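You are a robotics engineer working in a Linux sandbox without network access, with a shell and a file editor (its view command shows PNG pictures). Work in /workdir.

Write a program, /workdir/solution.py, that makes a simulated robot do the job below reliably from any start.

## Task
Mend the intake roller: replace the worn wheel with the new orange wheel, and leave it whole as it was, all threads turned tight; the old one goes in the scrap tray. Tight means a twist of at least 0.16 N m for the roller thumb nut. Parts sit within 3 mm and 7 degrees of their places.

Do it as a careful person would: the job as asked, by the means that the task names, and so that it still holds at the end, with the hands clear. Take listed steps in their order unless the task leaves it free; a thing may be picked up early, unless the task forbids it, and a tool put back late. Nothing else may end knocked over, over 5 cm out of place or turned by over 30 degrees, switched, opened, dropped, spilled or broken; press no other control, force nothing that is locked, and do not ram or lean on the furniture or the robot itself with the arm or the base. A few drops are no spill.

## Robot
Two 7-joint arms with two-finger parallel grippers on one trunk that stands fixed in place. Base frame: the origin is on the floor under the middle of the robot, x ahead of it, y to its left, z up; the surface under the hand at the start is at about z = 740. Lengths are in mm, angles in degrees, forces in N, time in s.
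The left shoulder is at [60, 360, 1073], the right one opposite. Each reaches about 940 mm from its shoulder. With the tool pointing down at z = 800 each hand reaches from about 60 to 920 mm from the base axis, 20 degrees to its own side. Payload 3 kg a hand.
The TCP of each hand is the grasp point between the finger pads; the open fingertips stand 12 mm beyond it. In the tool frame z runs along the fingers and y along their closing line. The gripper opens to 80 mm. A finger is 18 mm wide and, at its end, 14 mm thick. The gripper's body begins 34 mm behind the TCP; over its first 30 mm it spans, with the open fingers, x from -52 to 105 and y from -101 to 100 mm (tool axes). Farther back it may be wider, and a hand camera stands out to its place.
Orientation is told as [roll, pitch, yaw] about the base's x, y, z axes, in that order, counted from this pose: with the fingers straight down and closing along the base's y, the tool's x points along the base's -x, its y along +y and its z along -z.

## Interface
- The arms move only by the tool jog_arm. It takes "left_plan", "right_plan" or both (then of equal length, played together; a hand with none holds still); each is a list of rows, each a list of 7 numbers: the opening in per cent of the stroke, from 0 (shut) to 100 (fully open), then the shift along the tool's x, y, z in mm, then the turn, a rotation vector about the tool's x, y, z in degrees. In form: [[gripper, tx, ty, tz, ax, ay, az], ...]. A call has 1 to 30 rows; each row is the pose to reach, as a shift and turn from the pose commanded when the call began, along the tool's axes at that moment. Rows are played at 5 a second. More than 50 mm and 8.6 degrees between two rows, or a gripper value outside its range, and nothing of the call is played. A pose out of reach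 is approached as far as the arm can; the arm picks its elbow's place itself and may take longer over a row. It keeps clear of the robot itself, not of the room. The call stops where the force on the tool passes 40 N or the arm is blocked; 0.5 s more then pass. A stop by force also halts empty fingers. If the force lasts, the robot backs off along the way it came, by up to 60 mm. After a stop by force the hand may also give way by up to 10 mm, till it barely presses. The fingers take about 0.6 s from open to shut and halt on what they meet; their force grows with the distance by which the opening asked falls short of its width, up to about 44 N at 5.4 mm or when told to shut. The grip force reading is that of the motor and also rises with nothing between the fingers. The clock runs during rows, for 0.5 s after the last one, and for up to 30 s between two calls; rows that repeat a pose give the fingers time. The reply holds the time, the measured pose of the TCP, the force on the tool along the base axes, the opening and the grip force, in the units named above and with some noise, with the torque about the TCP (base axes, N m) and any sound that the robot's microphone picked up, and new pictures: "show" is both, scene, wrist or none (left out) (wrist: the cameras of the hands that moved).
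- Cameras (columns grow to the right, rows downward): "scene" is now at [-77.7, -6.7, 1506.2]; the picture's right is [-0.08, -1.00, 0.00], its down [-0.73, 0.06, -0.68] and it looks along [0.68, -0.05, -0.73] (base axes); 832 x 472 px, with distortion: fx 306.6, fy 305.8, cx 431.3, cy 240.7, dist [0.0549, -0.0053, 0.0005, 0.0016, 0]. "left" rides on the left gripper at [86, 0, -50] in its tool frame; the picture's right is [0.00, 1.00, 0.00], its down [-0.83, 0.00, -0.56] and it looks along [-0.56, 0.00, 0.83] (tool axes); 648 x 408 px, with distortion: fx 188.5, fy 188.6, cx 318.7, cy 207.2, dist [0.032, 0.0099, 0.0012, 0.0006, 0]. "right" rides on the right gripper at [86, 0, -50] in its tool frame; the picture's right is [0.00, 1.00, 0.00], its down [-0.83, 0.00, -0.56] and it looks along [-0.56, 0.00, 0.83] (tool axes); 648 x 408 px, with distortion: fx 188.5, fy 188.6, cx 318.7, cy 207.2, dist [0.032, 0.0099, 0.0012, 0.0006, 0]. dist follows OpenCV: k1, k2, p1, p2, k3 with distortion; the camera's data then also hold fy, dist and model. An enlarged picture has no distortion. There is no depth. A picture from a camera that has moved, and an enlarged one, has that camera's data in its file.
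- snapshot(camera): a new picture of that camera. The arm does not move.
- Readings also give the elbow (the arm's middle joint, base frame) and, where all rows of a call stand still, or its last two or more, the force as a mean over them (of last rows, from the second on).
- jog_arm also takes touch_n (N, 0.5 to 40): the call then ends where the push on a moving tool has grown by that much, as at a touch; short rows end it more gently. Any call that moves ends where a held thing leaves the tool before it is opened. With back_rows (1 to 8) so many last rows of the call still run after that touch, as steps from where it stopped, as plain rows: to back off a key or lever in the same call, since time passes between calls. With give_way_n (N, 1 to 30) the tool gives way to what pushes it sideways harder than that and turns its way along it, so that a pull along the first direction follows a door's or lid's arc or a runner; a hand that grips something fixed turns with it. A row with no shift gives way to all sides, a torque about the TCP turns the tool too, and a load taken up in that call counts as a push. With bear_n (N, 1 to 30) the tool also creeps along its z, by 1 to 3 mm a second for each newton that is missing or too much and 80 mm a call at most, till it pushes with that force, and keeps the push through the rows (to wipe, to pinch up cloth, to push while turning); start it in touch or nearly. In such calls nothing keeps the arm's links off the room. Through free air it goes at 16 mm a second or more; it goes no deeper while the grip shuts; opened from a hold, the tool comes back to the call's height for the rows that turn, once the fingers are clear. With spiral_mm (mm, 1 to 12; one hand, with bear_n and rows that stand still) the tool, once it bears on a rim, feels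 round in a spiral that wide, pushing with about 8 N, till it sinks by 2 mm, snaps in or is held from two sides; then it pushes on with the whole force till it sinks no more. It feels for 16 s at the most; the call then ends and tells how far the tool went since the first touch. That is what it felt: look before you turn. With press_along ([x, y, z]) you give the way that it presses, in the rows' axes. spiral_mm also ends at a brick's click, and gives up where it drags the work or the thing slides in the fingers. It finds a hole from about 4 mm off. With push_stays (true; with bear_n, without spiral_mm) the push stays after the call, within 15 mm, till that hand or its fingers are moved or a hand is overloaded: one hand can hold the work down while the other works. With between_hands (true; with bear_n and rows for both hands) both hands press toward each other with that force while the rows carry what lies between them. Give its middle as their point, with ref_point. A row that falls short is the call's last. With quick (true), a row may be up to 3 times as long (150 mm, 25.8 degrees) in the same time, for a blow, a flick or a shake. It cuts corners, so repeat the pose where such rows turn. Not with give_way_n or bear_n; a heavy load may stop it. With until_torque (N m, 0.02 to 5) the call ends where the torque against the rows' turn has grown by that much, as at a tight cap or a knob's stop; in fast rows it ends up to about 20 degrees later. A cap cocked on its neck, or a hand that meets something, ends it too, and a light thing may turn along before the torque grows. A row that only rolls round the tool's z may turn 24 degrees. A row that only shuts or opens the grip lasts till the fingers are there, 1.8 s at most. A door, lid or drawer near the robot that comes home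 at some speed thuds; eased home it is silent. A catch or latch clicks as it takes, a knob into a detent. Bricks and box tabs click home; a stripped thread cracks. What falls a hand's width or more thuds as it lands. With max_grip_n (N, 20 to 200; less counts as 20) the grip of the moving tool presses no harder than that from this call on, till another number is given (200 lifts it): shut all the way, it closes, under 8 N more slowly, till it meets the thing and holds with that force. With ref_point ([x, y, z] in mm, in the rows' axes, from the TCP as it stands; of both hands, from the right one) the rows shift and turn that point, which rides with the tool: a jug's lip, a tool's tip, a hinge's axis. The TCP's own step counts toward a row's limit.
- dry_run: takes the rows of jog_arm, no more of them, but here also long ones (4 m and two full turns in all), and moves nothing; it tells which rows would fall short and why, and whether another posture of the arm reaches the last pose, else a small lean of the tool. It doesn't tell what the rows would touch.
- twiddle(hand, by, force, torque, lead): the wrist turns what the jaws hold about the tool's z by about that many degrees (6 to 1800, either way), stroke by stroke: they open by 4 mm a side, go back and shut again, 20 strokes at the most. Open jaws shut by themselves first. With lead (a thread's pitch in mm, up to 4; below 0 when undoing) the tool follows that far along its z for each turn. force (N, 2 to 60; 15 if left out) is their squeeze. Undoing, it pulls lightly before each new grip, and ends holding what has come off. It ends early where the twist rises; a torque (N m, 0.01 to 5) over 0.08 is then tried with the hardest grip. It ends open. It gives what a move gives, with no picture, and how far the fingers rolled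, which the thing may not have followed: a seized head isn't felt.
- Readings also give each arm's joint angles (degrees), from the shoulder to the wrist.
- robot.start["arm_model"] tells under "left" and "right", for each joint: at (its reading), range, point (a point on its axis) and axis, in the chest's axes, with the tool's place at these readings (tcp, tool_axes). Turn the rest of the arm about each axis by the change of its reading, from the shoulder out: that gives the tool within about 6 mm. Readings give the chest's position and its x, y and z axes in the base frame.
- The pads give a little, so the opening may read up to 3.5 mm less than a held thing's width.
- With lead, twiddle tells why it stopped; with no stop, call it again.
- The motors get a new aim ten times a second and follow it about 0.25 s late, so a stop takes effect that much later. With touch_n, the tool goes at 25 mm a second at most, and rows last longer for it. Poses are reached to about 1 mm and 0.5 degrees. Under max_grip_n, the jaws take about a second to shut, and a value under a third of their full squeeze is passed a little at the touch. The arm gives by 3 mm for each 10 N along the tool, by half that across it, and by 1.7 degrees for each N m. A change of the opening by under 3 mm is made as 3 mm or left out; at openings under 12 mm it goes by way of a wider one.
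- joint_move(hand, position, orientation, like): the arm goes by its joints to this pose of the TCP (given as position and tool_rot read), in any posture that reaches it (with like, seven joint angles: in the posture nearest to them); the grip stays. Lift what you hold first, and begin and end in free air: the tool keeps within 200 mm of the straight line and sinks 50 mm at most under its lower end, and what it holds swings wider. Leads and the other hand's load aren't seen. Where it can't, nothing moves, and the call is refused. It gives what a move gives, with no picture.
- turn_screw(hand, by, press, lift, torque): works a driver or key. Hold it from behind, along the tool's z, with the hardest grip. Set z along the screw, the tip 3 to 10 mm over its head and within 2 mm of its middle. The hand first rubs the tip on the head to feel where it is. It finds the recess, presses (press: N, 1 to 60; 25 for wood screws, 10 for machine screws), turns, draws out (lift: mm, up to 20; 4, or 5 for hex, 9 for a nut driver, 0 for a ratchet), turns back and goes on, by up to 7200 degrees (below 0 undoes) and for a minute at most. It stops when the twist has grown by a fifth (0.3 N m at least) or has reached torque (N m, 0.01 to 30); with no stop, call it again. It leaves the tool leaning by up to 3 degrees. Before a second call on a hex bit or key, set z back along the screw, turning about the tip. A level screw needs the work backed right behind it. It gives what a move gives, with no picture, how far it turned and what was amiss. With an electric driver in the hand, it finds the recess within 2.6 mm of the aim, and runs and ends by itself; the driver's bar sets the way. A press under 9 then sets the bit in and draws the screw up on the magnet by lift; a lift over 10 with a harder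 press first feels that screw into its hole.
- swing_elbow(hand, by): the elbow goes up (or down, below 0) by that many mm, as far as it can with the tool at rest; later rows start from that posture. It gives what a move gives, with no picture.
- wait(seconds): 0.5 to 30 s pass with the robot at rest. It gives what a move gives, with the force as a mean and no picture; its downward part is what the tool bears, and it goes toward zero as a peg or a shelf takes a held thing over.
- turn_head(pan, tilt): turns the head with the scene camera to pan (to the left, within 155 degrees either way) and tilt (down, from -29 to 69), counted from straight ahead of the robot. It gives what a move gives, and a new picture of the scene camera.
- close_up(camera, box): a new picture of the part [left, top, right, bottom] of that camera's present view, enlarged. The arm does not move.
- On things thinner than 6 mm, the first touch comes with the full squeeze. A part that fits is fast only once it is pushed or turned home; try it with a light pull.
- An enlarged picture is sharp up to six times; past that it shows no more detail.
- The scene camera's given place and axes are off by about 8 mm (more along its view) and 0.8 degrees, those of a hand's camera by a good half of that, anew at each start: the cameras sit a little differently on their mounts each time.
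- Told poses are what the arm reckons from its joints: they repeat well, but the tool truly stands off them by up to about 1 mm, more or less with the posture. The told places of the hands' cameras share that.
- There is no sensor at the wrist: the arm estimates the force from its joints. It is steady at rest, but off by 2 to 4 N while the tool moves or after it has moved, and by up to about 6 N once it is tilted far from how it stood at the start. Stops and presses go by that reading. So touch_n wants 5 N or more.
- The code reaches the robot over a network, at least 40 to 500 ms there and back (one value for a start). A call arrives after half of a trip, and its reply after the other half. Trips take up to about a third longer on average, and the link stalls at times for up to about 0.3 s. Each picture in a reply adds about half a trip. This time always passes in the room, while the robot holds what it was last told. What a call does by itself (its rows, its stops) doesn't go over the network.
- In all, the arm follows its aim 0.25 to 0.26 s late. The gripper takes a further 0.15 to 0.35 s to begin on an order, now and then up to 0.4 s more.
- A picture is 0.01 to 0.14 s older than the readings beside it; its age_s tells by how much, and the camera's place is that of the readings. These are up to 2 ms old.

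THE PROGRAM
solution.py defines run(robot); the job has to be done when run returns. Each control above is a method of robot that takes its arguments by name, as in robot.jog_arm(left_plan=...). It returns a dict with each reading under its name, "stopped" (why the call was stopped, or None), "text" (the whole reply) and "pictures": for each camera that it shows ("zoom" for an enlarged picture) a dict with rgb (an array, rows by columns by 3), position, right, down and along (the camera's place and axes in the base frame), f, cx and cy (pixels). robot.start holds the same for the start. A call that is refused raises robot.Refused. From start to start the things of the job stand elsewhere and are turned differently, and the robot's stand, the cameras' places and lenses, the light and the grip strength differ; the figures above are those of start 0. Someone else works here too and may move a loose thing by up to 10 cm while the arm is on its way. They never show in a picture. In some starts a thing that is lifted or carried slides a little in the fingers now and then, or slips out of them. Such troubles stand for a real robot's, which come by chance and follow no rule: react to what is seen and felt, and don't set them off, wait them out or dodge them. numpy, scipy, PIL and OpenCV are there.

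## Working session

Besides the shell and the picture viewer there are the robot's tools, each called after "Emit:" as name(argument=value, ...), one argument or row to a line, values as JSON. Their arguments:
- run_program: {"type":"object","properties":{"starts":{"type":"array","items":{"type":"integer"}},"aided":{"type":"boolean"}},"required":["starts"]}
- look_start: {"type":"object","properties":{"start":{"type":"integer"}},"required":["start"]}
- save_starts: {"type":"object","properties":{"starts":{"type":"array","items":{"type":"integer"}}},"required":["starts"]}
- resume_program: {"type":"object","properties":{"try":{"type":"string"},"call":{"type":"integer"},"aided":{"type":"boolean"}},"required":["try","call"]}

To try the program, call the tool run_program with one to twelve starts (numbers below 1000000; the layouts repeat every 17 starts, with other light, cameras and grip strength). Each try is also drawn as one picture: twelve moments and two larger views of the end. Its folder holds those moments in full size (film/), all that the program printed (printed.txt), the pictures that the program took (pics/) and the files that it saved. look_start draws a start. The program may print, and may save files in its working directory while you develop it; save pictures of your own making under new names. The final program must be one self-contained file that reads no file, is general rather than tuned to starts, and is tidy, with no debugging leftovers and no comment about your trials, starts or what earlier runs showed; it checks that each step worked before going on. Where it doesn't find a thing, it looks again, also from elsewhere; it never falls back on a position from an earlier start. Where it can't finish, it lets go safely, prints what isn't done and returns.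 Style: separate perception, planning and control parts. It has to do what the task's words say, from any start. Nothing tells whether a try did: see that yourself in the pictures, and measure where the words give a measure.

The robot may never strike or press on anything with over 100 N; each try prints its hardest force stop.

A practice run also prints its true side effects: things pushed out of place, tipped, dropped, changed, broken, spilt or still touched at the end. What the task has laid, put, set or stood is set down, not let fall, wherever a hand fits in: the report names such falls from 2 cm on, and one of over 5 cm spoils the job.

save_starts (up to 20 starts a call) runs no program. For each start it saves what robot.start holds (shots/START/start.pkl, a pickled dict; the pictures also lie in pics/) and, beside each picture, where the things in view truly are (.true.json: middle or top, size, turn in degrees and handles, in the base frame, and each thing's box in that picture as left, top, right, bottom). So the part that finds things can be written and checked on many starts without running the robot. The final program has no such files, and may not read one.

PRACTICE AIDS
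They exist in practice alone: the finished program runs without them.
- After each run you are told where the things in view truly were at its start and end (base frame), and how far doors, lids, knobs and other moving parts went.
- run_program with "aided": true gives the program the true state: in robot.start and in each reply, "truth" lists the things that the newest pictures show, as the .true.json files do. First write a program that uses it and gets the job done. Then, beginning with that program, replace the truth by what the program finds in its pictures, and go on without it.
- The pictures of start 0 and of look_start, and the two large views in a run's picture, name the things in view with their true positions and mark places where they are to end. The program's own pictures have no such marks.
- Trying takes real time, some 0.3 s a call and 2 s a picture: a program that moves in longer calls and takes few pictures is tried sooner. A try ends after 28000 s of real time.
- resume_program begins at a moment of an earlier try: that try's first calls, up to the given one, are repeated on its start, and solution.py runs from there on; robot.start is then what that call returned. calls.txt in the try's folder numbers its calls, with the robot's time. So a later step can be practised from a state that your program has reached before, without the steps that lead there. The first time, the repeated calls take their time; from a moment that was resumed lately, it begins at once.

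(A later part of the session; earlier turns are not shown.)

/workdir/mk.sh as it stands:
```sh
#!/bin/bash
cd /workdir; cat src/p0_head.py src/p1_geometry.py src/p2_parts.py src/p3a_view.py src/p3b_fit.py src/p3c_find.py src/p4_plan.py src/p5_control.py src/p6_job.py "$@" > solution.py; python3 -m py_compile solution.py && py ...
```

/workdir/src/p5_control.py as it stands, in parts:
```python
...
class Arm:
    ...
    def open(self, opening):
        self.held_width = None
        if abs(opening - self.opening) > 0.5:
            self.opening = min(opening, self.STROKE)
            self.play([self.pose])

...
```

Emit:
run_program(
  starts=[122,123,124,125,126,127,128,129,130,131,132,133],
)

```text
start 122: the program ran to its end; ended at 655 s after 396 calls; force stops 0; side effects: none; picture: runs/038_start122/film.png
truly, at the start (base frame, mm): roller pulley middle [655.0, -130.0, 787.0], turned -90.0 degrees; green wheel middle [655.0, -130.0, 826.0], turned -90.0 degrees; roller spacer middle [655.0, -130.0, 845.0], turned -90.0 degrees; orange wheel middle [679.0, -308.0, 746.0], turned -87.0 degrees; roller spacer middle [655.0, -130.0, 882.0], turned -90.0 degrees; green wheel middle [655.0, -130.0, 901.0], turned -90.0 degrees; roller spacer middle [655.0, -130.0, 920.0], turned -90.0 degrees; roller bearing middle [655.0, -130.0, 937.0], turned -90.0 degrees; roller thumb nut middle [655.0, -130.0, 950.0], turned -90.0 degrees; worn wheel middle [655.0, -130.0, 864.0], turned -90.0 degrees; rol scrap top [626.0, 61.0, 744.0], turned -97.0 degrees; fuse pack middle [655.0, 175.0, 749.0], turned -4.0 degrees; green spares carton right back ear middle [683.0, 257.0, 741.0], turned to 0.0 degrees (shut 90.0, open 0.0); green spares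 carton right side middle [600.0, 257.0, 741.0], turned to 0.0 degrees (shut 90.0, open 0.0); shim tin middle [545.0, 175.0, 749.0], turned -102.0 degrees
truly, at the end (base frame, mm): roller pulley middle [655.0, -130.0, 787.0], turned -90.0 degrees; green wheel middle [655.0, -130.0, 826.0], turned -90.0 degrees; roller spacer middle [655.0, -130.0, 845.0], turned -90.0 degrees; orange wheel middle [655.0, -130.0, 863.0], turned -90.0 degrees; roller spacer middle [655.0, -130.0, 882.0], turned -150.0 degrees; green wheel middle [655.0, -130.0, 901.0], turned -90.0 degrees; roller spacer middle [655.0, -130.0, 920.0], turned -90.0 degrees; roller bearing middle [655.0, -130.0, 937.0], turned -91.0 degrees; roller thumb nut middle [655.0, -130.0, 950.0], turned -148.0 degrees; worn wheel middle [624.0, 63.0, 750.0], turned -68.0 degrees; rol scrap top [628.0, 60.0, 744.0], turned -96.0 degrees; scrap tray middle [628.0, 60.0, 754.0], turned -96.0 degrees; fuse pack middle [655.0, 175.0, 749.0], turned -4.0 degrees; shim tin middle [545.0, 175.0, 749.0], turned -102.0 degrees; green spares carton right side middle [600.0, 257.0, 741.0], turned to 0.0 degrees (shut 90.0, open 0.0); green spares carton right back ear middle [683.0, 257.0, 741.0], turned to 0.0 degrees (shut 90.0, open 0.0)
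truly, parts that move: green spares carton right back ear turns from 90 (shut) to 0 (open) degrees: 0 at the start, 0 to 0 on the way, 0 at the end; green spares carton right side turns from 90 (shut) to 0 (open) degrees: 0 at the start, 0 to 0 on the way, 0 at the end; green spares carton right front ear turns from 90 (shut) to 0 (open) degrees: -0 at the start, -0 to -0 on the way, -0 at the end; green spares carton right lid wing turns from 90 (shut) to 0 (open) degrees: 0 at the start, 0 to 0 on the way, 0 at the end
The roller is mended and the worn wheel is in the scrap tray.

start 123: the program ran to its end; ended at 639 s after 421 calls; force stops 0; side effects: none; picture: runs/038_start123/film.png
truly, at the start (base frame, mm): roller pulley middle [655.0, -80.0, 787.0], turned -90.0 degrees; green wheel middle [655.0, -80.0, 826.0], turned -90.0 degrees; roller spacer middle [655.0, -80.0, 845.0], turned -90.0 degrees; orange wheel middle [769.0, -131.0, 746.0], turned 113.0 degrees; roller spacer middle [655.0, -80.0, 882.0], turned -90.0 degrees; green wheel middle [655.0, -80.0, 901.0], turned -90.0 degrees; roller spacer middle [655.0, -80.0, 920.0], turned -90.0 degrees; roller bearing middle [655.0, -80.0, 937.0], turned -90.0 degrees; roller thumb nut middle [655.0, -80.0, 950.0], turned -90.0 degrees; worn wheel middle [655.0, -80.0, 864.0], turned -90.0 degrees; rol scrap top [715.0, 56.0, 744.0], turned -85.0 degrees; shim tin middle [545.0, 225.0, 749.0], turned -102.0 degrees; green spares carton right front ear middle [515.0, 307.0, 741.0], turned to -0.0 degrees (shut 90.0, open 0.0); fuse pack middle [655.0, 225.0, 749.0], turned -4.0 degrees; green spares carton right side middle [600.0, 307.0, 741.0], turned to 0.0 degrees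 (shut 90.0, open 0.0); orange breaker middle [613.0, -410.0, 764.0], turned 0.0 degrees
truly, at the end (base frame, mm): roller pulley middle [655.0, -80.0, 787.0], turned -90.0 degrees; green wheel middle [655.0, -80.0, 826.0], turned -90.0 degrees; roller spacer middle [655.0, -80.0, 845.0], turned -90.0 degrees; orange wheel middle [655.0, -80.0, 863.0], turned 150.0 degrees; roller spacer middle [655.0, -80.0, 882.0], turned -89.0 degrees; green wheel middle [655.0, -80.0, 901.0], turned -90.0 degrees; roller spacer middle [655.0, -80.0, 920.0], turned -90.0 degrees; roller bearing middle [655.0, -80.0, 937.0], turned -89.0 degrees; roller thumb nut middle [655.0, -80.0, 950.0], turned 7.0 degrees; worn wheel middle [714.0, 58.0, 750.0], turned -101.0 degrees; rol scrap top [717.0, 54.0, 744.0], turned -85.0 degrees; scrap tray middle [717.0, 54.0, 754.0], turned -85.0 degrees; fuse pack middle [655.0, 225.0, 749.0], turned -4.0 degrees; shim tin middle [545.0, 225.0, 749.0], turned -102.0 degrees; roller leaflet middle [966.0, -126.0, 873.0], turned -78.0 degrees; green spares carton right back ear middle [683.0, 307.0, 741.0], turned to 0.0 degrees (shut 90.0, open 0.0)
truly, parts that move: green spares carton right front ear turns from 90 (shut) to 0 (open) degrees: -0 at the start, -0 to -0 on the way, -0 at the end; green spares carton right side turns from 90 (shut) to 0 (open) degrees: 0 at the start, 0 to 0 on the way, 0 at the end; green spares carton right back ear turns from 90 (shut) to 0 (open) degrees: 0 at the start, 0 to 0 on the way, 0 at the end; green spares carton right lid wing turns from 90 (shut) to 0 (open) degrees: 0 at the start, 0 to 0 on the way, 0 at the end
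The roller is mended and the worn wheel is in the scrap tray.

start 124: the program ran to its end; ended at 604 s after 406 calls; force stops 0; side effects: none; picture: runs/038_start124/film.png
truly, at the start (base frame, mm): roller pulley middle [555.0, -80.0, 787.0], turned -90.0 degrees; green wheel middle [555.0, -80.0, 826.0], turned -90.0 degrees; orange wheel middle [519.0, -229.0, 746.0], turned -177.0 degrees; green wheel middle [555.0, -80.0, 901.0], turned -90.0 degrees; roller spacer middle [555.0, -80.0, 920.0], turned -90.0 degrees; roller bearing middle [555.0, -80.0, 937.0], turned -90.0 degrees; roller thumb nut middle [555.0, -80.0, 950.0], turned -90.0 degrees; worn wheel middle [555.0, -80.0, 864.0], turned -90.0 degrees; rol scrap top [673.0, -29.0, 744.0], turned -17.0 degrees
truly, at the end (base frame, mm): roller pulley middle [555.0, -80.0, 787.0], turned -90.0 degrees; green wheel middle [555.0, -80.0, 826.0], turned -90.0 degrees; orange wheel middle [555.0, -80.0, 863.0], turned 150.0 degrees; green wheel middle [555.0, -80.0, 901.0], turned -90.0 degrees; roller spacer middle [555.0, -80.0, 920.0], turned -90.0 degrees; roller bearing middle [555.0, -80.0, 937.0], turned -149.0 degrees; roller thumb nut middle [555.0, -80.0, 950.0], turned 114.0 degrees; worn wheel middle [676.0, -30.0, 750.0], turned 120.0 degrees; rol scrap top [673.0, -29.0, 744.0], turned -17.0 degrees; scrap tray middle [673.0, -29.0, 754.0], turned -17.0 degrees; roller leaflet middle [903.0, -40.0, 873.0], turned -96.0 degrees; fuse pack middle [555.0, 225.0, 749.0], turned -4.0 degrees; shim tin middle [445.0, 225.0, 749.0], turned -102.0 degrees; green spares carton right lid wing middle [664.0, 318.0, 741.0], turned to 0.0 degrees (shut 90.0, open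 0.0); green spares carton right back ear middle [583.0, 307.0, 741.0], turned to 0.0 degrees (shut 90.0, open 0.0); relay middle [609.0, -410.0, 765.0], turned 0.0 degrees
truly, parts that move: green spares carton right side turns from 90 (shut) to 0 (open) degrees: 0 at the start, 0 to 0 on the way, 0 at the end; green spares carton right front ear turns from 90 (shut) to 0 (open) degrees: -0 at the start, -0 to -0 on the way, -0 at the end; green spares carton right back ear turns from 90 (shut) to 0 (open) degrees: 0 at the start, 0 to 0 on the way, 0 at the end; green spares carton right lid wing turns from 90 (shut) to 0 (open) degrees: 0 at the start, 0 to 0 on the way, 0 at the end
The roller is mended and the worn wheel is in the scrap tray.

start 125: the program ran to its end; ended at 687 s after 438 calls; force stops 0; side effects: none; picture: runs/038_start125/film.png
truly, at the start (base frame, mm): roller pulley middle [605.0, -230.0, 787.0], turned -90.0 degrees; green wheel middle [605.0, -230.0, 826.0], turned -90.0 degrees; orange wheel middle [515.0, -289.0, 746.0], turned -83.0 degrees; roller spacer middle [605.0, -230.0, 882.0], turned -90.0 degrees; green wheel middle [605.0, -230.0, 901.0], turned -90.0 degrees; roller spacer middle [605.0, -230.0, 920.0], turned -90.0 degrees; roller bearing middle [605.0, -230.0, 937.0], turned -90.0 degrees; roller thumb nut middle [605.0, -230.0, 950.0], turned -90.0 degrees; worn wheel middle [605.0, -230.0, 864.0], turned -90.0 degrees; rol scrap top [573.0, -86.0, 744.0], turned -56.0 degrees; green breaker middle [523.0, -560.0, 764.0], turned 0.0 degrees; yellow breaker middle [483.0, -560.0, 764.0], turned 0.0 degrees; orange breaker middle [563.0, -560.0, 764.0], turned 0.0 degrees
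truly, at the end (base frame, mm): roller pulley middle [605.0, -230.0, 787.0], turned -90.0 degrees; green wheel middle [605.0, -230.0, 826.0], turned -90.0 degrees; orange wheel middle [605.0, -230.0, 863.0], turned -89.0 degrees; green wheel middle [605.0, -230.0, 901.0], turned -90.0 degrees; roller spacer middle [605.0, -230.0, 920.0], turned -90.0 degrees; roller bearing middle [605.0, -230.0, 937.0], turned -90.0 degrees; roller thumb nut middle [605.0, -230.0, 950.0], turned -57.0 degrees; worn wheel middle [572.0, -86.0, 750.0], turned -148.0 degrees; rol scrap top [573.0, -89.0, 744.0], turned -56.0 degrees; scrap tray middle [573.0, -89.0, 754.0], turned -56.0 degrees; fuse pack middle [605.0, 75.0, 749.0], turned -4.0 degrees; shim tin middle [495.0, 75.0, 749.0], turned -102.0 degrees; green spares carton right side middle [550.0, 157.0, 741.0], turned to 0.0 degrees (shut 90.0, open 0.0); green spares carton right back ear middle [633.0, 157.0, 741.0], turned to 0.0 degrees (shut 90.0, open 0.0); green spares carton right front ear middle [465.0, 157.0, 741.0], turned to -0.0 degrees (shut 90.0, open 0.0); green spares carton right lid wing middle [714.0, 167.0, 741.0], turned to 0.0 degrees (shut 90.0, open 0.0)
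truly, parts that move: green spares carton right front ear turns from 90 (shut) to 0 (open) degrees: -0 at the start, -0 to -0 on the way, -0 at the end; green spares carton right side turns from 90 (shut) to 0 (open) degrees: 0 at the start, 0 to 0 on the way, 0 at the end; green spares carton right back ear turns from 90 (shut) to 0 (open) degrees: 0 at the start, 0 to 0 on the way, 0 at the end; green spares carton right lid wing turns from 90 (shut) to 0 (open) degrees: 0 at the start, 0 to 0 on the way, 0 at the end
The roller is mended and the worn wheel is in the scrap tray.

start 126: the program ran to its end; ended at 673 s after 409 calls; force stops 0; side effects: none; picture: runs/038_start126/film.png
truly, at the start (base frame, mm): roller pulley middle [655.0, -80.0, 787.0], turned -90.0 degrees; green wheel middle [655.0, -80.0, 826.0], turned -90.0 degrees; orange wheel middle [651.0, -338.0, 746.0], turned 96.0 degrees; roller spacer middle [655.0, -80.0, 882.0], turned -90.0 degrees; green wheel middle [655.0, -80.0, 901.0], turned -90.0 degrees; roller spacer middle [655.0, -80.0, 920.0], turned -90.0 degrees; roller bearing middle [655.0, -80.0, 937.0], turned -90.0 degrees; roller thumb nut middle [655.0, -80.0, 950.0], turned -90.0 degrees; worn wheel middle [655.0, -80.0, 864.0], turned -90.0 degrees; rol scrap top [773.0, -157.0, 744.0], turned 174.0 degrees; orange breaker middle [613.0, -410.0, 764.0], turned 0.0 degrees; green breaker middle [573.0, -410.0, 764.0], turned 0.0 degrees; orange breaker middle [653.0, -410.0, 764.0], turned 0.0 degrees; yellow breaker middle [533.0, -410.0, 764.0], turned 0.0 degrees; orange breaker middle [493.0, -410.0, 764.0], turned 0.0 degrees; relay middle [709.0, -410.0, 765.0], turned 0.0 degrees
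truly, at the end (base frame, mm): roller pulley middle [655.0, -80.0, 787.0], turned -90.0 degrees; green wheel middle [655.0, -80.0, 826.0], turned -90.0 degrees; orange wheel middle [655.0, -80.0, 863.0], turned 150.0 degrees; green wheel middle [655.0, -80.0, 901.0], turned -90.0 degrees; roller spacer middle [655.0, -80.0, 920.0], turned -90.0 degrees; roller bearing middle [655.0, -80.0, 937.0], turned -90.0 degrees; roller thumb nut middle [655.0, -80.0, 950.0], turned 60.0 degrees; worn wheel middle [771.0, -156.0, 750.0], turned -28.0 degrees; rol scrap top [775.0, -154.0, 744.0], turned 174.0 degrees; scrap tray middle [775.0, -154.0, 754.0], turned 174.0 degrees; roller leaflet middle [972.0, -35.0, 873.0], turned -83.0 degrees; relay middle [709.0, -410.0, 765.0], turned 0.0 degrees; orange breaker middle [653.0, -410.0, 764.0], turned 0.0 degrees; orange breaker middle [613.0, -410.0, 764.0], turned 0.0 degrees; breaker holder middle [605.0, -410.0, 749.0], turned 0.0 degrees; green breaker middle [573.0, -410.0, 764.0], turned 0.0 degrees
truly, parts that move: green spares carton right side turns from 90 (shut) to 0 (open) degrees: 0 at the start, 0 to 0 on the way, 0 at the end; green spares carton right front ear turns from 90 (shut) to 0 (open) degrees: -0 at the start, -0 to -0 on the way, -0 at the end; green spares carton right back ear turns from 90 (shut) to 0 (open) degrees: 0 at the start, 0 to 0 on the way, 0 at the end; green spares carton right lid wing turns from 90 (shut) to 0 (open) degrees: 0 at the start, 0 to 0 on the way, 0 at the end
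The roller is mended and the worn wheel is in the scrap tray.

start 127: the program ran to its end; ended at 600 s after 390 calls; force stops 0; side effects: none; picture: runs/038_start127/film.png
truly, at the start (base frame, mm): roller pulley middle [705.0, -130.0, 787.0], turned -90.0 degrees; roller spacer middle [705.0, -130.0, 807.0], turned -90.0 degrees; green wheel middle [705.0, -130.0, 826.0], turned -90.0 degrees; roller spacer middle [705.0, -130.0, 845.0], turned -90.0 degrees; orange wheel middle [841.0, -120.0, 746.0], turned 159.0 degrees; roller spacer middle [705.0, -130.0, 882.0], turned -90.0 degrees; green wheel middle [705.0, -130.0, 901.0], turned -90.0 degrees; roller spacer middle [705.0, -130.0, 920.0], turned -90.0 degrees; roller bearing middle [705.0, -130.0, 937.0], turned -90.0 degrees; roller thumb nut middle [705.0, -130.0, 950.0], turned -90.0 degrees; worn wheel middle [705.0, -130.0, 864.0], turned -90.0 degrees; rol scrap top [645.0, 5.0, 744.0], turned -78.0 degrees
truly, at the end (base frame, mm): roller pulley middle [705.0, -130.0, 787.0], turned -90.0 degrees; roller spacer middle [705.0, -130.0, 807.0], turned -90.0 degrees; green wheel middle [705.0, -130.0, 826.0], turned -90.0 degrees; roller spacer middle [705.0, -130.0, 845.0], turned -90.0 degrees; orange wheel middle [705.0, -130.0, 863.0], turned 150.0 degrees; roller spacer middle [705.0, -130.0, 882.0], turned -30.0 degrees; green wheel middle [705.0, -130.0, 901.0], turned -90.0 degrees; roller spacer middle [705.0, -130.0, 920.0], turned -90.0 degrees; roller bearing middle [705.0, -130.0, 937.0], turned -89.0 degrees; roller thumb nut middle [599.0, -222.0, 753.0], turned 86.0 degrees; worn wheel middle [645.0, 5.0, 750.0], turned -111.0 degrees; rol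 scrap top [648.0, 3.0, 744.0], turned -78.0 degrees; green breaker middle [623.0, -460.0, 764.0], turned 0.0 degrees; yellow breaker middle [583.0, -460.0, 764.0], turned 0.0 degrees; orange breaker middle [663.0, -460.0, 764.0], turned 0.0 degrees; orange breaker middle [543.0, -460.0, 764.0], turned 0.0 degrees
truly, parts that move: green spares carton right front ear turns from 90 (shut) to 0 (open) degrees: -0 at the start, -0 to -0 on the way, -0 at the end; green spares carton right side turns from 90 (shut) to 0 (open) degrees: 0 at the start, 0 to 0 on the way, 0 at the end
Stopped: the thumb nut has moved. Not done: screw the thumb nut on tight; see that the worn wheel is still in the tray.

start 128: the program ran to its end; ended at 648 s after 427 calls; force stops 0; side effects: none; picture: runs/038_start128/film.png
truly, at the start (base frame, mm): roller pulley middle [755.0, 20.0, 787.0], turned -90.0 degrees; roller spacer middle [755.0, 20.0, 807.0], turned -90.0 degrees; green wheel middle [755.0, 20.0, 826.0], turned -90.0 degrees; roller spacer middle [755.0, 20.0, 845.0], turned -90.0 degrees; orange wheel middle [852.0, 40.0, 746.0], turned -89.0 degrees; roller spacer middle [755.0, 20.0, 882.0], turned -90.0 degrees; green wheel middle [755.0, 20.0, 901.0], turned -90.0 degrees; roller spacer middle [755.0, 20.0, 920.0], turned -90.0 degrees; roller bearing middle [755.0, 20.0, 937.0], turned -90.0 degrees; roller thumb nut middle [755.0, 20.0, 950.0], turned -90.0 degrees; worn wheel middle [755.0, 20.0, 864.0], turned -90.0 degrees; rol scrap top [775.0, 189.0, 744.0], turned -54.0 degrees; shim tin middle [645.0, 325.0, 749.0], turned -102.0 degrees; green spares carton right front ear middle [615.0, 407.0, 741.0], turned to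 -0.0 degrees (shut 90.0, open 0.0); green spares carton right side middle [700.0, 407.0, 741.0], turned to 0.0 degrees (shut 90.0, open 0.0); fuse pack middle [755.0, 325.0, 749.0], turned -4.0 degrees
truly, at the end (base frame, mm): roller pulley middle [755.0, 20.0, 787.0], turned -90.0 degrees; roller spacer middle [755.0, 20.0, 807.0], turned -90.0 degrees; green wheel middle [755.0, 20.0, 826.0], turned -90.0 degrees; roller spacer middle [755.0, 20.0, 845.0], turned -90.0 degrees; orange wheel middle [755.0, 20.0, 863.0], turned -90.0 degrees; roller spacer middle [755.0, 20.0, 882.0], turned -91.0 degrees; green wheel middle [755.0, 20.0, 901.0], turned -91.0 degrees; roller spacer middle [755.0, 20.0, 920.0], turned -90.0 degrees; roller bearing middle [755.0, 20.0, 937.0], turned -91.0 degrees; roller thumb nut middle [755.0, 20.0, 950.0], turned -1.0 degrees; worn wheel middle [778.0, 188.0, 750.0], turned -99.0 degrees; rol scrap top [775.0, 187.0, 744.0], turned -54.0 degrees; scrap tray middle [775.0, 187.0, 754.0], turned -54.0 degrees; fuse pack middle [755.0, 325.0, 749.0], turned -4.0 degrees; shim tin middle [645.0, 325.0, 749.0], turned -102.0 degrees; green spares carton right back ear middle [783.0, 407.0, 741.0], turned to 0.0 degrees (shut 90.0, open 0.0)
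truly, parts that move: green spares carton right front ear turns from 90 (shut) to 0 (open) degrees: -0 at the start, -0 to -0 on the way, -0 at the end; green spares carton right side turns from 90 (shut) to 0 (open) degrees: 0 at the start, 0 to 0 on the way, 0 at the end; green spares carton right back ear turns from 90 (shut) to 0 (open) degrees: 0 at the start, 0 to 0 on the way, 0 at the end; green spares carton right lid wing turns from 90 (shut) to 0 (open) degrees: 0 at the start, 0 to 0 on the way, 0 at the end
The roller is mended and the worn wheel is in the scrap tray.

start 129: the program ran to its end; ended at 671 s after 395 calls; force stops 0; side effects: none; picture: runs/038_start129/film.png
truly, at the start (base frame, mm): roller pulley middle [555.0, -80.0, 787.0], turned -90.0 degrees; green wheel middle [555.0, -80.0, 826.0], turned -90.0 degrees; orange wheel middle [622.0, -190.0, 746.0], turned -151.0 degrees; roller spacer middle [555.0, -80.0, 882.0], turned -90.0 degrees; green wheel middle [555.0, -80.0, 901.0], turned -90.0 degrees; roller spacer middle [555.0, -80.0, 920.0], turned -90.0 degrees; roller bearing middle [555.0, -80.0, 937.0], turned -90.0 degrees; roller thumb nut middle [555.0, -80.0, 950.0], turned -90.0 degrees; worn wheel middle [555.0, -80.0, 864.0], turned -90.0 degrees; rol scrap top [667.0, -57.0, 744.0], turned -71.0 degrees; relay middle [609.0, -410.0, 765.0], turned 0.0 degrees; orange breaker middle [553.0, -410.0, 764.0], turned 0.0 degrees; orange breaker middle [513.0, -410.0, 764.0], turned 0.0 degrees; green breaker middle [473.0, -410.0, 764.0], turned 0.0 degrees; breaker holder middle [505.0, -410.0, 749.0], turned 0.0 degrees; yellow breaker middle [433.0, -410.0, 764.0], turned 0.0 degrees
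truly, at the end (base frame, mm): roller pulley middle [555.0, -80.0, 787.0], turned -90.0 degrees; green wheel middle [555.0, -80.0, 826.0], turned -90.0 degrees; orange wheel middle [555.0, -80.0, 863.0], turned -90.0 degrees; roller spacer middle [555.0, -80.0, 882.0], turned -150.0 degrees; green wheel middle [555.0, -80.0, 901.0], turned -90.0 degrees; roller spacer middle [555.0, -80.0, 920.0], turned -151.0 degrees; roller bearing middle [555.0, -80.0, 937.0], turned -90.0 degrees; roller thumb nut middle [555.0, -80.0, 950.0], turned -24.0 degrees; worn wheel middle [669.0, -55.0, 750.0], turned -120.0 degrees; rol scrap top [668.0, -57.0, 744.0], turned -71.0 degrees; scrap tray middle [668.0, -57.0, 754.0], turned -71.0 degrees; roller leaflet middle [887.0, -99.0, 873.0], turned -98.0 degrees; fuse pack middle [555.0, 225.0, 749.0], turned -4.0 degrees; relay middle [609.0, -410.0, 765.0], turned 0.0 degrees; orange breaker middle [553.0, -410.0, 764.0], turned 0.0 degrees; shim tin middle [445.0, 225.0, 749.0], turned -102.0 degrees
truly, parts that move: green spares carton right side turns from 90 (shut) to 0 (open) degrees: 0 at the start, 0 to 0 on the way, 0 at the end; green spares carton right front ear turns from 90 (shut) to 0 (open) degrees: -0 at the start, -0 to -0 on the way, -0 at the end; green spares carton right back ear turns from 90 (shut) to 0 (open) degrees: 0 at the start, 0 to 0 on the way, 0 at the end; green spares carton right lid wing turns from 90 (shut) to 0 (open) degrees: 0 at the start, 0 to 0 on the way, 0 at the end
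The roller is mended and the worn wheel is in the scrap tray.

start 130: the program ran to its end; ended at 709 s after 409 calls; force stops 0; side effects: none; picture: runs/038_start130/film.png
truly, at the start (base frame, mm): roller pulley middle [605.0, -30.0, 787.0], turned -90.0 degrees; green wheel middle [605.0, -30.0, 826.0], turned -90.0 degrees; orange wheel middle [542.0, -182.0, 746.0], turned 154.0 degrees; roller spacer middle [605.0, -30.0, 882.0], turned -90.0 degrees; green wheel middle [605.0, -30.0, 901.0], turned -90.0 degrees; roller spacer middle [605.0, -30.0, 920.0], turned -90.0 degrees; roller bearing middle [605.0, -30.0, 937.0], turned -90.0 degrees; roller thumb nut middle [605.0, -30.0, 950.0], turned -90.0 degrees; worn wheel middle [605.0, -30.0, 864.0], turned -90.0 degrees; rol scrap top [533.0, 105.0, 744.0], turned -88.0 degrees; orange breaker middle [563.0, -360.0, 764.0], turned 0.0 degrees; green breaker middle [523.0, -360.0, 764.0], turned 0.0 degrees; orange breaker middle [603.0, -360.0, 764.0], turned 0.0 degrees; yellow breaker middle [483.0, -360.0, 764.0], turned 0.0 degrees; relay middle [659.0, -360.0, 765.0], turned 0.0 degrees; orange breaker middle [443.0, -360.0, 764.0], turned 0.0 degrees
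truly, at the end (base frame, mm): roller pulley middle [605.0, -30.0, 787.0], turned -90.0 degrees; green wheel middle [605.0, -30.0, 826.0], turned -90.0 degrees; orange wheel middle [605.0, -30.0, 863.0], turned 150.0 degrees; green wheel middle [605.0, -30.0, 901.0], turned -90.0 degrees; roller spacer middle [605.0, -30.0, 920.0], turned -90.0 degrees; roller bearing middle [605.0, -30.0, 937.0], turned -91.0 degrees; roller thumb nut middle [605.0, -30.0, 950.0], turned -157.0 degrees; worn wheel middle [534.0, 106.0, 750.0], turned -88.0 degrees; rol scrap top [536.0, 103.0, 744.0], turned -87.0 degrees; scrap tray middle [536.0, 103.0, 754.0], turned -87.0 degrees; shim tin middle [495.0, 275.0, 749.0], turned -102.0 degrees; fuse pack middle [605.0, 275.0, 749.0], turned -4.0 degrees; green spares carton right side middle [550.0, 357.0, 741.0], turned to 0.0 degrees (shut 90.0, open 0.0); green spares carton right front ear middle [465.0, 357.0, 741.0], turned to -0.0 degrees (shut 90.0, open 0.0); green spares carton right back ear middle [633.0, 357.0, 741.0], turned to 0.0 degrees (shut 90.0, open 0.0); roller leaflet middle [862.0, -21.0, 873.0], turned -88.0 degrees
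truly, parts that move: green spares carton right front ear turns from 90 (shut) to 0 (open) degrees: -0 at the start, -0 to -0 on the way, -0 at the end; green spares carton right back ear turns from 90 (shut) to 0 (open) degrees: 0 at the start, 0 to 0 on the way, 0 at the end; green spares carton right lid wing turns from 90 (shut) to 0 (open) degrees: 0 at the start, 0 to 0 on the way, 0 at the end; green spares carton right side turns from 90 (shut) to 0 (open) degrees: 0 at the start, 0 to 0 on the way, 0 at the end
The roller is mended and the worn wheel is in the scrap tray.

start 131: the program ran to its end; ended at 653 s after 442 calls; force stops 0; side effects: none; picture: runs/038_start131/film.png
truly, at the start (base frame, mm): roller pulley middle [605.0, -30.0, 787.0], turned -90.0 degrees; green wheel middle [605.0, -30.0, 826.0], turned -90.0 degrees; orange wheel middle [508.0, -107.0, 746.0], turned -29.0 degrees; roller spacer middle [605.0, -30.0, 882.0], turned -90.0 degrees; green wheel middle [605.0, -30.0, 901.0], turned -90.0 degrees; roller spacer middle [605.0, -30.0, 920.0], turned -90.0 degrees; roller bearing middle [605.0, -30.0, 937.0], turned -90.0 degrees; roller thumb nut middle [605.0, -30.0, 950.0], turned -90.0 degrees; worn wheel middle [605.0, -30.0, 864.0], turned -90.0 degrees; rol scrap top [625.0, 156.0, 744.0], turned -70.0 degrees; fuse pack middle [605.0, 275.0, 749.0], turned -4.0 degrees; green spares carton right back ear middle [633.0, 357.0, 741.0], turned to 0.0 degrees (shut 90.0, open 0.0); green breaker middle [523.0, -360.0, 764.0], turned 0.0 degrees; scrap tray middle [625.0, 156.0, 754.0], turned -70.0 degrees; yellow breaker middle [483.0, -360.0, 764.0], turned 0.0 degrees; orange breaker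 middle [563.0, -360.0, 764.0], turned 0.0 degrees
truly, at the end (base frame, mm): roller pulley middle [605.0, -30.0, 787.0], turned -90.0 degrees; green wheel middle [605.0, -30.0, 826.0], turned -90.0 degrees; orange wheel middle [605.0, -30.0, 863.0], turned -90.0 degrees; roller spacer middle [605.0, -30.0, 882.0], turned -90.0 degrees; green wheel middle [605.0, -30.0, 901.0], turned -90.0 degrees; roller spacer middle [605.0, -30.0, 920.0], turned -90.0 degrees; roller bearing middle [605.0, -30.0, 937.0], turned -91.0 degrees; roller thumb nut middle [605.0, -30.0, 950.0], turned 64.0 degrees; worn wheel middle [623.0, 156.0, 750.0], turned -87.0 degrees; rol scrap top [627.0, 155.0, 744.0], turned -70.0 degrees; scrap tray middle [627.0, 155.0, 754.0], turned -70.0 degrees; fuse pack middle [605.0, 275.0, 749.0], turned -4.0 degrees; shim tin middle [495.0, 275.0, 749.0], turned -102.0 degrees; green spares carton right back ear middle [633.0, 357.0, 741.0], turned to 0.0 degrees (shut 90.0, open 0.0); green spares carton right side middle [550.0, 357.0, 741.0], turned to 0.0 degrees (shut 90.0, open 0.0); green spares carton right lid wing middle [714.0, 368.0, 741.0], turned to 0.0 degrees (shut 90.0, open 0.0)
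truly, parts that move: green spares carton right back ear turns from 90 (shut) to 0 (open) degrees: 0 at the start, 0 to 0 on the way, 0 at the end; green spares carton right side turns from 90 (shut) to 0 (open) degrees: 0 at the start, 0 to 0 on the way, 0 at the end; green spares carton right front ear turns from 90 (shut) to 0 (open) degrees: -0 at the start, -0 to -0 on the way, -0 at the end; green spares carton right lid wing turns from 90 (shut) to 0 (open) degrees: 0 at the start, 0 to 0 on the way, 0 at the end
The roller is mended and the worn wheel is in the scrap tray.

start 132: the program ran to its end; ended at 644 s after 439 calls; force stops 0; side effects: none; picture: runs/038_start132/film.png
truly, at the start (base frame, mm): roller pulley middle [505.0, -30.0, 787.0], turned -90.0 degrees; green wheel middle [505.0, -30.0, 826.0], turned -90.0 degrees; orange wheel middle [524.0, -225.0, 746.0], turned -149.0 degrees; green wheel middle [505.0, -30.0, 901.0], turned -90.0 degrees; roller spacer middle [505.0, -30.0, 920.0], turned -90.0 degrees; roller bearing middle [505.0, -30.0, 937.0], turned -90.0 degrees; roller thumb nut middle [505.0, -30.0, 950.0], turned -90.0 degrees; worn wheel middle [505.0, -30.0, 864.0], turned -90.0 degrees; rol scrap top [549.0, 145.0, 744.0], turned -100.0 degrees
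truly, at the end (base frame, mm): roller pulley middle [505.0, -30.0, 787.0], turned -90.0 degrees; green wheel middle [505.0, -30.0, 826.0], turned -90.0 degrees; orange wheel middle [505.0, -30.0, 863.0], turned -90.0 degrees; roller spacer middle [505.0, -30.0, 882.0], turned -150.0 degrees; green wheel middle [505.0, -30.0, 901.0], turned -90.0 degrees; roller spacer middle [505.0, -30.0, 920.0], turned -90.0 degrees; roller bearing middle [505.0, -30.0, 937.0], turned -89.0 degrees; roller thumb nut middle [505.0, -30.0, 950.0], turned 119.0 degrees; worn wheel middle [553.0, 144.0, 750.0], turned -70.0 degrees; rol scrap top [549.0, 144.0, 744.0], turned -100.0 degrees; scrap tray middle [549.0, 144.0, 754.0], turned -100.0 degrees; fuse pack middle [505.0, 275.0, 749.0], turned -4.0 degrees; shim tin middle [395.0, 275.0, 749.0], turned -102.0 degrees; green spares carton right back ear middle [533.0, 357.0, 741.0], turned to 0.0 degrees (shut 90.0, open 0.0); green spares carton right lid wing middle [614.0, 367.0, 741.0], turned to 0.0 degrees (shut 90.0, open 0.0); green spares carton right side middle [450.0, 357.0, 741.0], turned to 0.0 degrees (shut 90.0, open 0.0)
truly, parts that move: green spares carton right side turns from 90 (shut) to 0 (open) degrees: 0 at the start, 0 to 0 on the way, 0 at the end; green spares carton right front ear turns from 90 (shut) to 0 (open) degrees: -0 at the start, -0 to -0 on the way, -0 at the end; green spares carton right back ear turns from 90 (shut) to 0 (open) degrees: 0 at the start, 0 to 0 on the way, 0 at the end; green spares carton right lid wing turns from 90 (shut) to 0 (open) degrees: 0 at the start, 0 to 0 on the way, 0 at the end
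The roller is mended and the worn wheel is in the scrap tray.

start 133: the program ran to its end; ended at 689 s after 393 calls; force stops 0; side effects: none; picture: runs/038_start133/film.png
truly, at the start (base frame, mm): roller pulley middle [705.0, -130.0, 787.0], turned -90.0 degrees; green wheel middle [705.0, -130.0, 826.0], turned -90.0 degrees; orange wheel middle [794.0, -57.0, 746.0], turned 80.0 degrees; roller spacer middle [705.0, -130.0, 882.0], turned -90.0 degrees; green wheel middle [705.0, -130.0, 901.0], turned -90.0 degrees; roller spacer middle [705.0, -130.0, 920.0], turned -90.0 degrees; roller bearing middle [705.0, -130.0, 937.0], turned -90.0 degrees; roller thumb nut middle [705.0, -130.0, 950.0], turned -90.0 degrees; worn wheel middle [705.0, -130.0, 864.0], turned -90.0 degrees; rol scrap top [730.0, 81.0, 744.0], turned -96.0 degrees; yellow breaker middle [583.0, -460.0, 764.0], turned 0.0 degrees; green breaker middle [623.0, -460.0, 764.0], turned 0.0 degrees; orange breaker middle [543.0, -460.0, 764.0], turned 0.0 degrees; orange breaker middle [663.0, -460.0, 764.0], turned 0.0 degrees; orange breaker middle [703.0, -460.0, 764.0], turned 0.0 degrees; shim tin middle [595.0, 175.0, 749.0], turned -102.0 degrees
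truly, at the end (base frame, mm): roller pulley middle [705.0, -130.0, 787.0], turned -90.0 degrees; green wheel middle [705.0, -130.0, 826.0], turned -90.0 degrees; roller spacer middle [705.0, -130.0, 845.0], turned -90.0 degrees; orange wheel middle [705.0, -130.0, 863.0], turned 30.0 degrees; roller spacer middle [705.0, -130.0, 882.0], turned -90.0 degrees; green wheel middle [705.0, -130.0, 901.0], turned -90.0 degrees; roller spacer middle [705.0, -130.0, 920.0], turned -90.0 degrees; roller bearing middle [705.0, -130.0, 937.0], turned -90.0 degrees; roller thumb nut middle [705.0, -130.0, 950.0], turned 76.0 degrees; worn wheel middle [731.0, 84.0, 750.0], turned -41.0 degrees; rol scrap top [733.0, 82.0, 744.0], turned -96.0 degrees; scrap tray middle [733.0, 82.0, 754.0], turned -96.0 degrees; fuse pack middle [705.0, 175.0, 749.0], turned -4.0 degrees; shim tin middle [595.0, 175.0, 749.0], turned -102.0 degrees; green spares carton right back ear middle [733.0, 257.0, 741.0], turned to 0.0 degrees (shut 90.0, open 0.0); green spares carton right side middle [650.0, 257.0, 741.0], turned to 0.0 degrees (shut 90.0, open 0.0)
truly, parts that move: green spares carton right side turns from 90 (shut) to 0 (open) degrees: 0 at the start, 0 to 0 on the way, 0 at the end; green spares carton right front ear turns from 90 (shut) to 0 (open) degrees: -0 at the start, -0 to -0 on the way, -0 at the end; green spares carton right back ear turns from 90 (shut) to 0 (open) degrees: 0 at the start, 0 to 0 on the way, 0 at the end; green spares carton right lid wing turns from 90 (shut) to 0 (open) degrees: 0 at the start, 0 to 0 on the way, 0 at the end
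The roller is mended and the worn wheel is in the scrap tray.
```

View /workdir/runs/038_start127/film.png

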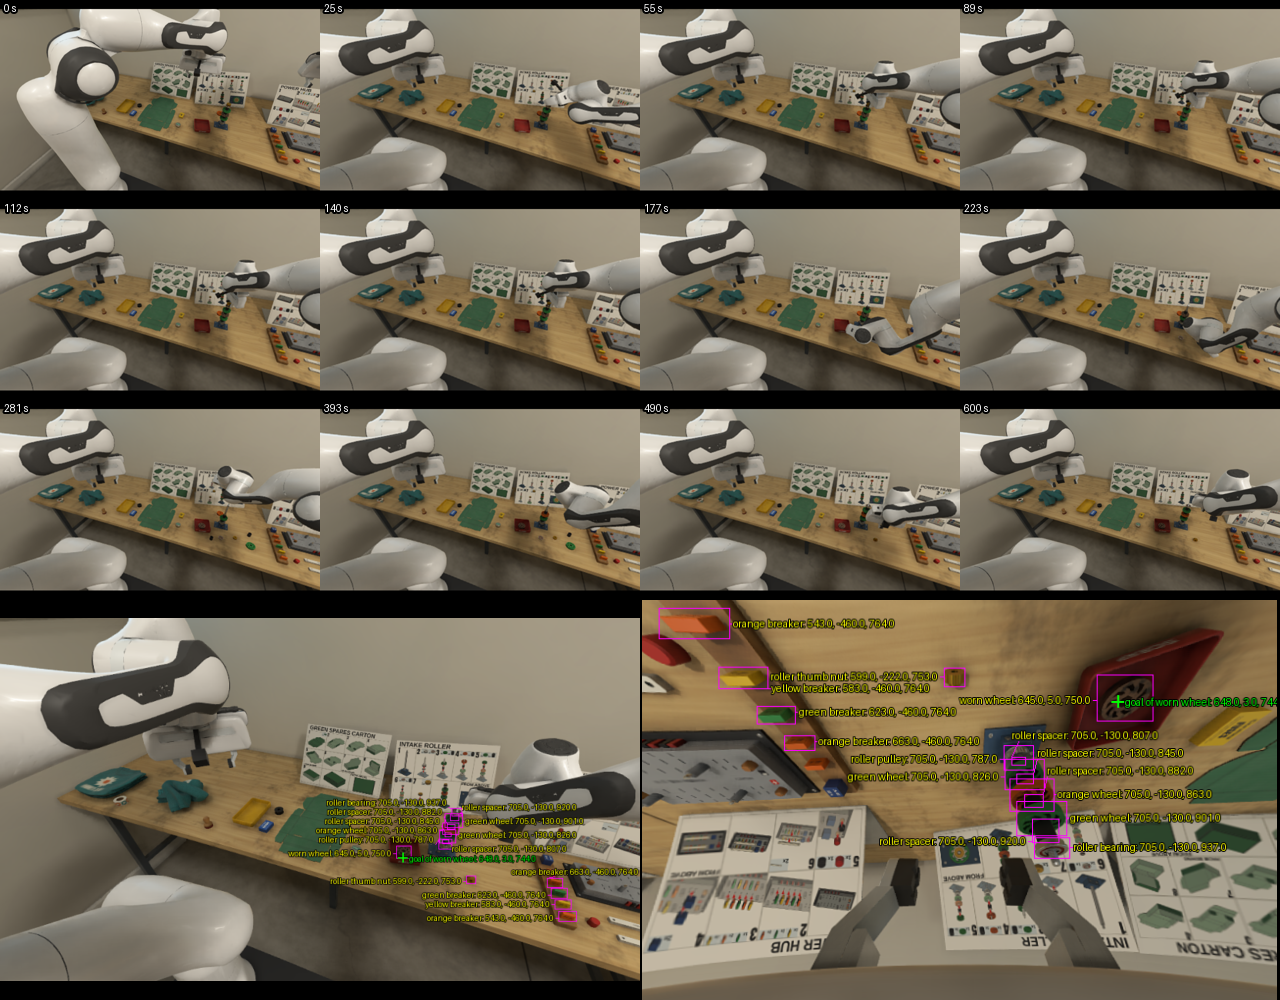

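```bash
cd /workdir/runs/038_start127 && cp solution.py /workdir/dev/solution_038.py && ls pics | wc -l && tail -90 calls.txt | cut -c1-150; ls pics/*.png | tail -50 | tr '\n' ' '
```

```text
208
301 458.2 s snapshot
302 458.4 s close_up
303 461.8 s jog_arm
304 461.8 s close_up
305 462.7 s jog_arm
306 464.7 s jog_arm
307 466.2 s jog_arm
308 468.8 s jog_arm
309 470.2 s jog_arm
310 471.2 s jog_arm
311 472.1 s jog_arm
312 472.2 s close_up
313 473.5 s jog_arm
314 474.4 s jog_arm
315 475.4 s jog_arm
316 477.6 s jog_arm
317 478.7 s jog_arm
318 479.8 s jog_arm
319 479.9 s close_up
320 481.8 s jog_arm
321 481.9 s snapshot
322 482.1 s close_up
323 484.7 s jog_arm
324 484.8 s close_up
325 485.7 s jog_arm
326 487.7 s jog_arm
327 488.8 s jog_arm
328 490.3 s jog_arm
329 491.9 s jog_arm
330 493.1 s jog_arm
331 494.9 s jog_arm
332 497.1 s jog_arm
333 497.1 s close_up
334 504.7 s jog_arm
335 506.0 s jog_arm
336 506.1 s close_up
337 511.4 s jog_arm
338 511.5 s close_up
339 513.4 s jog_arm
340 513.5 s snapshot
341 513.7 s close_up
342 514.5 s close_up
343 518.5 s jog_arm
344 518.5 s close_up
345 522.5 s jog_arm
346 522.5 s snapshot
347 522.7 s close_up
348 527.7 s jog_arm
349 527.8 s close_up
350 529.8 s jog_arm
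351 531.9 s jog_arm
352 534.2 s jog_arm
353 534.2 s snapshot
354 534.4 s close_up
355 538.6 s jog_arm
356 538.6 s close_up
357 540.7 s jog_arm
358 542.9 s jog_arm
359 545.7 s jog_arm
360 547.6 s joint_move
361 550.2 s jog_arm
362 550.3 s snapshot
363 550.5 s close_up
364 555.3 s jog_arm
365 555.3 s close_up
366 557.3 s jog_arm
367 559.5 s jog_arm
368 562.1 s jog_arm
369 562.2 s snapshot
370 562.4 s close_up
371 566.9 s jog_arm
372 566.9 s close_up
373 568.9 s jog_arm
374 571.2 s jog_arm
375 574.1 s jog_arm
376 574.1 s snapshot
377 574.3 s close_up
378 578.9 s jog_arm
379 578.9 s close_up
380 580.9 s jog_arm
381 583.1 s jog_arm
382 586.2 s jog_arm
383 588.7 s joint_move
384 591.4 s jog_arm
385 591.4 s snapshot
386 591.6 s close_up
387 596.6 s jog_arm
388 596.7 s close_up
389 598.2 s jog_arm
390 600.4 s jog_arm
pics/261_zoom.png pics/275_zoom.png pics/277_right.png pics/278_zoom.png pics/280_zoom.png pics/286_zoom.png pics/295_zoom.png pics/298_right.png pics/299_zoom.png pics/301_zoom.png pics/307_zoom.png pics/319_zoom.png pics/321_right.png pics/322_zoom.png pics/324_zoom.png pics/330_zoom.png pics/341_zoom.png pics/343_right.png pics/344_zoom.png pics/346_zoom.png pics/355_zoom.png pics/362_zoom.png pics/364_right.png pics/365_zoom.png pics/367_zoom.png pics/377_zoom.png pics/380_zoom.png pics/382_zoom.png pics/384_right.png pics/385_zoom.png pics/386_zoom.png pics/389_zoom.png pics/391_right.png pics/392_zoom.png pics/394_zoom.png pics/398_right.png pics/399_zoom.png pics/401_zoom.png pics/408_right.png pics/409_zoom.png pics/411_zoom.png pics/415_right.png pics/416_zoom.png pics/418_zoom.png pics/422_right.png pics/423_zoom.png pics/426_zoom.png pics/432_right.png pics/433_zoom.png pics/435_zoom.png 
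```

```bash
cd /workdir/runs/038_start127/pics && python3 - <<'E'
from PIL import Image, ImageDraw
n=[365,367,377,380,382,385,386,389,392,394,399,401,409,411,416,418,423,426,433,435]
W=256;H=200
im=Image.new('RGB',(W*5,H*4))
for i,k in enumerate(n):
    a=Image.open(f'{k}_zoom.png').convert('RGB'); a.thumbnail((W,H)); im.paste(a,((i%5)*W,(i//5)*H)); ImageDraw.Draw(im).text(((i%5)*W+3,(i//5)*H+3),str(k),fill=(255,255,0))
im.save('/workdir/dev/m127.png')
E
cd /workdir; echo 'dict()' > dev/cfg.txt; ./mk.sh dev/harness.py
```

```text
(no output)
```

View /workdir/dev/m127.png

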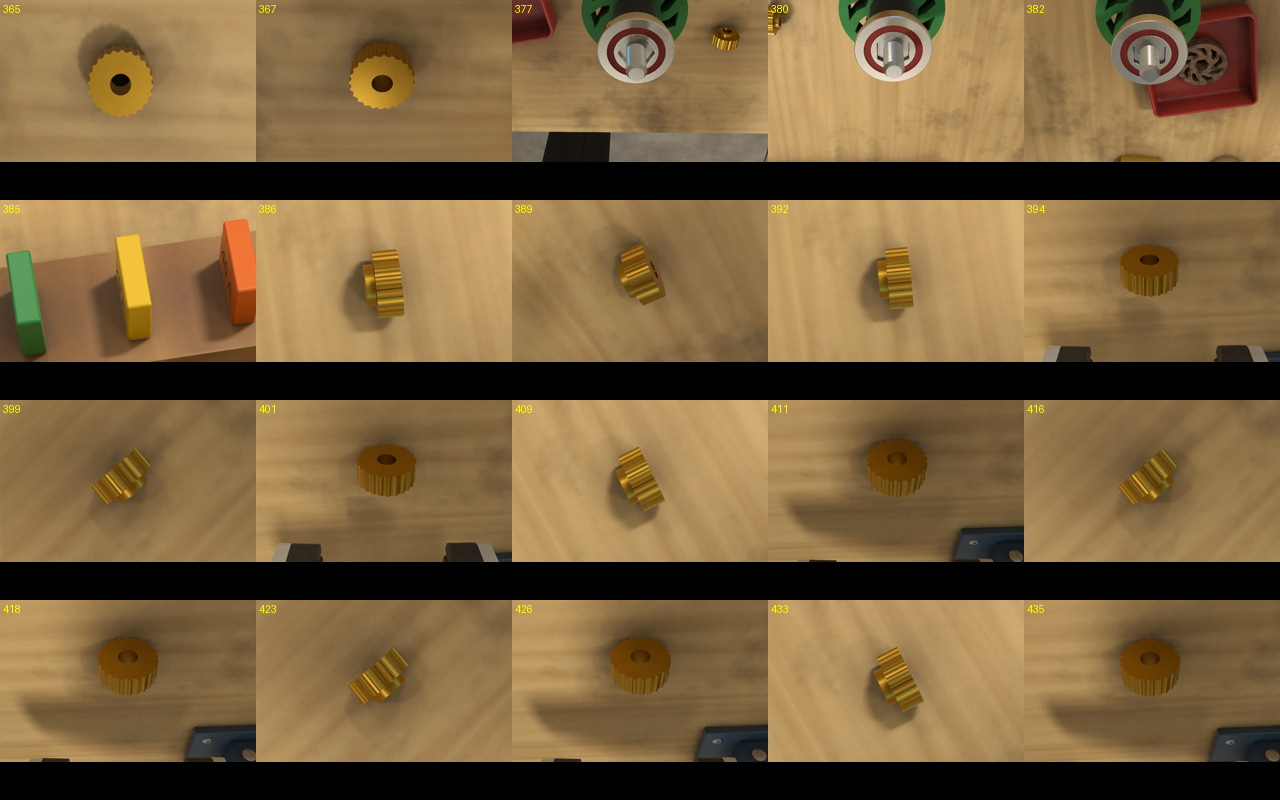

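Emit:
run_program(
  starts=[127],
)

```text
start 127: the program ran to its end; ended at 621 s after 414 calls; force stops 0; side effects: none; picture: runs/039_start127/film.png
truly, at the start (base frame, mm): roller pulley middle [705.0, -130.0, 787.0], turned -90.0 degrees; roller spacer middle [705.0, -130.0, 807.0], turned -90.0 degrees; green wheel middle [705.0, -130.0, 826.0], turned -90.0 degrees; roller spacer middle [705.0, -130.0, 845.0], turned -90.0 degrees; orange wheel middle [841.0, -120.0, 746.0], turned 159.0 degrees; roller spacer middle [705.0, -130.0, 882.0], turned -90.0 degrees; green wheel middle [705.0, -130.0, 901.0], turned -90.0 degrees; roller spacer middle [705.0, -130.0, 920.0], turned -90.0 degrees; roller bearing middle [705.0, -130.0, 937.0], turned -90.0 degrees; roller thumb nut middle [705.0, -130.0, 950.0], turned -90.0 degrees; worn wheel middle [705.0, -130.0, 864.0], turned -90.0 degrees; rol scrap top [645.0, 5.0, 744.0], turned -78.0 degrees
truly, at the end (base frame, mm): roller pulley middle [705.0, -130.0, 787.0], turned -90.0 degrees; green wheel middle [705.0, -130.0, 826.0], turned -90.0 degrees; orange wheel middle [705.0, -130.0, 863.0], turned 150.0 degrees; green wheel middle [705.0, -130.0, 901.0], turned -90.0 degrees; roller spacer middle [705.0, -130.0, 920.0], turned -91.0 degrees; roller bearing middle [705.0, -130.0, 937.0], turned -90.0 degrees; roller thumb nut middle [705.0, -130.0, 950.0], turned 49.0 degrees; worn wheel middle [645.0, 4.0, 750.0], turned -111.0 degrees; rol scrap top [647.0, 4.0, 744.0], turned -78.0 degrees; scrap tray middle [647.0, 4.0, 754.0], turned -78.0 degrees; shim tin middle [595.0, 175.0, 749.0], turned -102.0 degrees; fuse pack middle [705.0, 175.0, 749.0], turned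 -4.0 degrees; green spares carton right side middle [650.0, 257.0, 741.0], turned to 0.0 degrees (shut 90.0, open 0.0); green spares carton right front ear middle [565.0, 257.0, 741.0], turned to -0.0 degrees (shut 90.0, open 0.0); green spares carton right back ear middle [733.0, 257.0, 741.0], turned to 0.0 degrees (shut 90.0, open 0.0); green spares carton right lid wing middle [814.0, 267.0, 741.0], turned to 0.0 degrees (shut 90.0, open 0.0)
truly, parts that move: green spares carton right front ear turns from 90 (shut) to 0 (open) degrees: -0 at the start, -0 to -0 on the way, -0 at the end; green spares carton right side turns from 90 (shut) to 0 (open) degrees: 0 at the start, 0 to 0 on the way, 0 at the end; green spares carton right back ear turns from 90 (shut) to 0 (open) degrees: 0 at the start, 0 to 0 on the way, 0 at the end; green spares carton right lid wing turns from 90 (shut) to 0 (open) degrees: 0 at the start, 0 to 0 on the way, 0 at the end
The roller is mended and the worn wheel is in the scrap tray.
```

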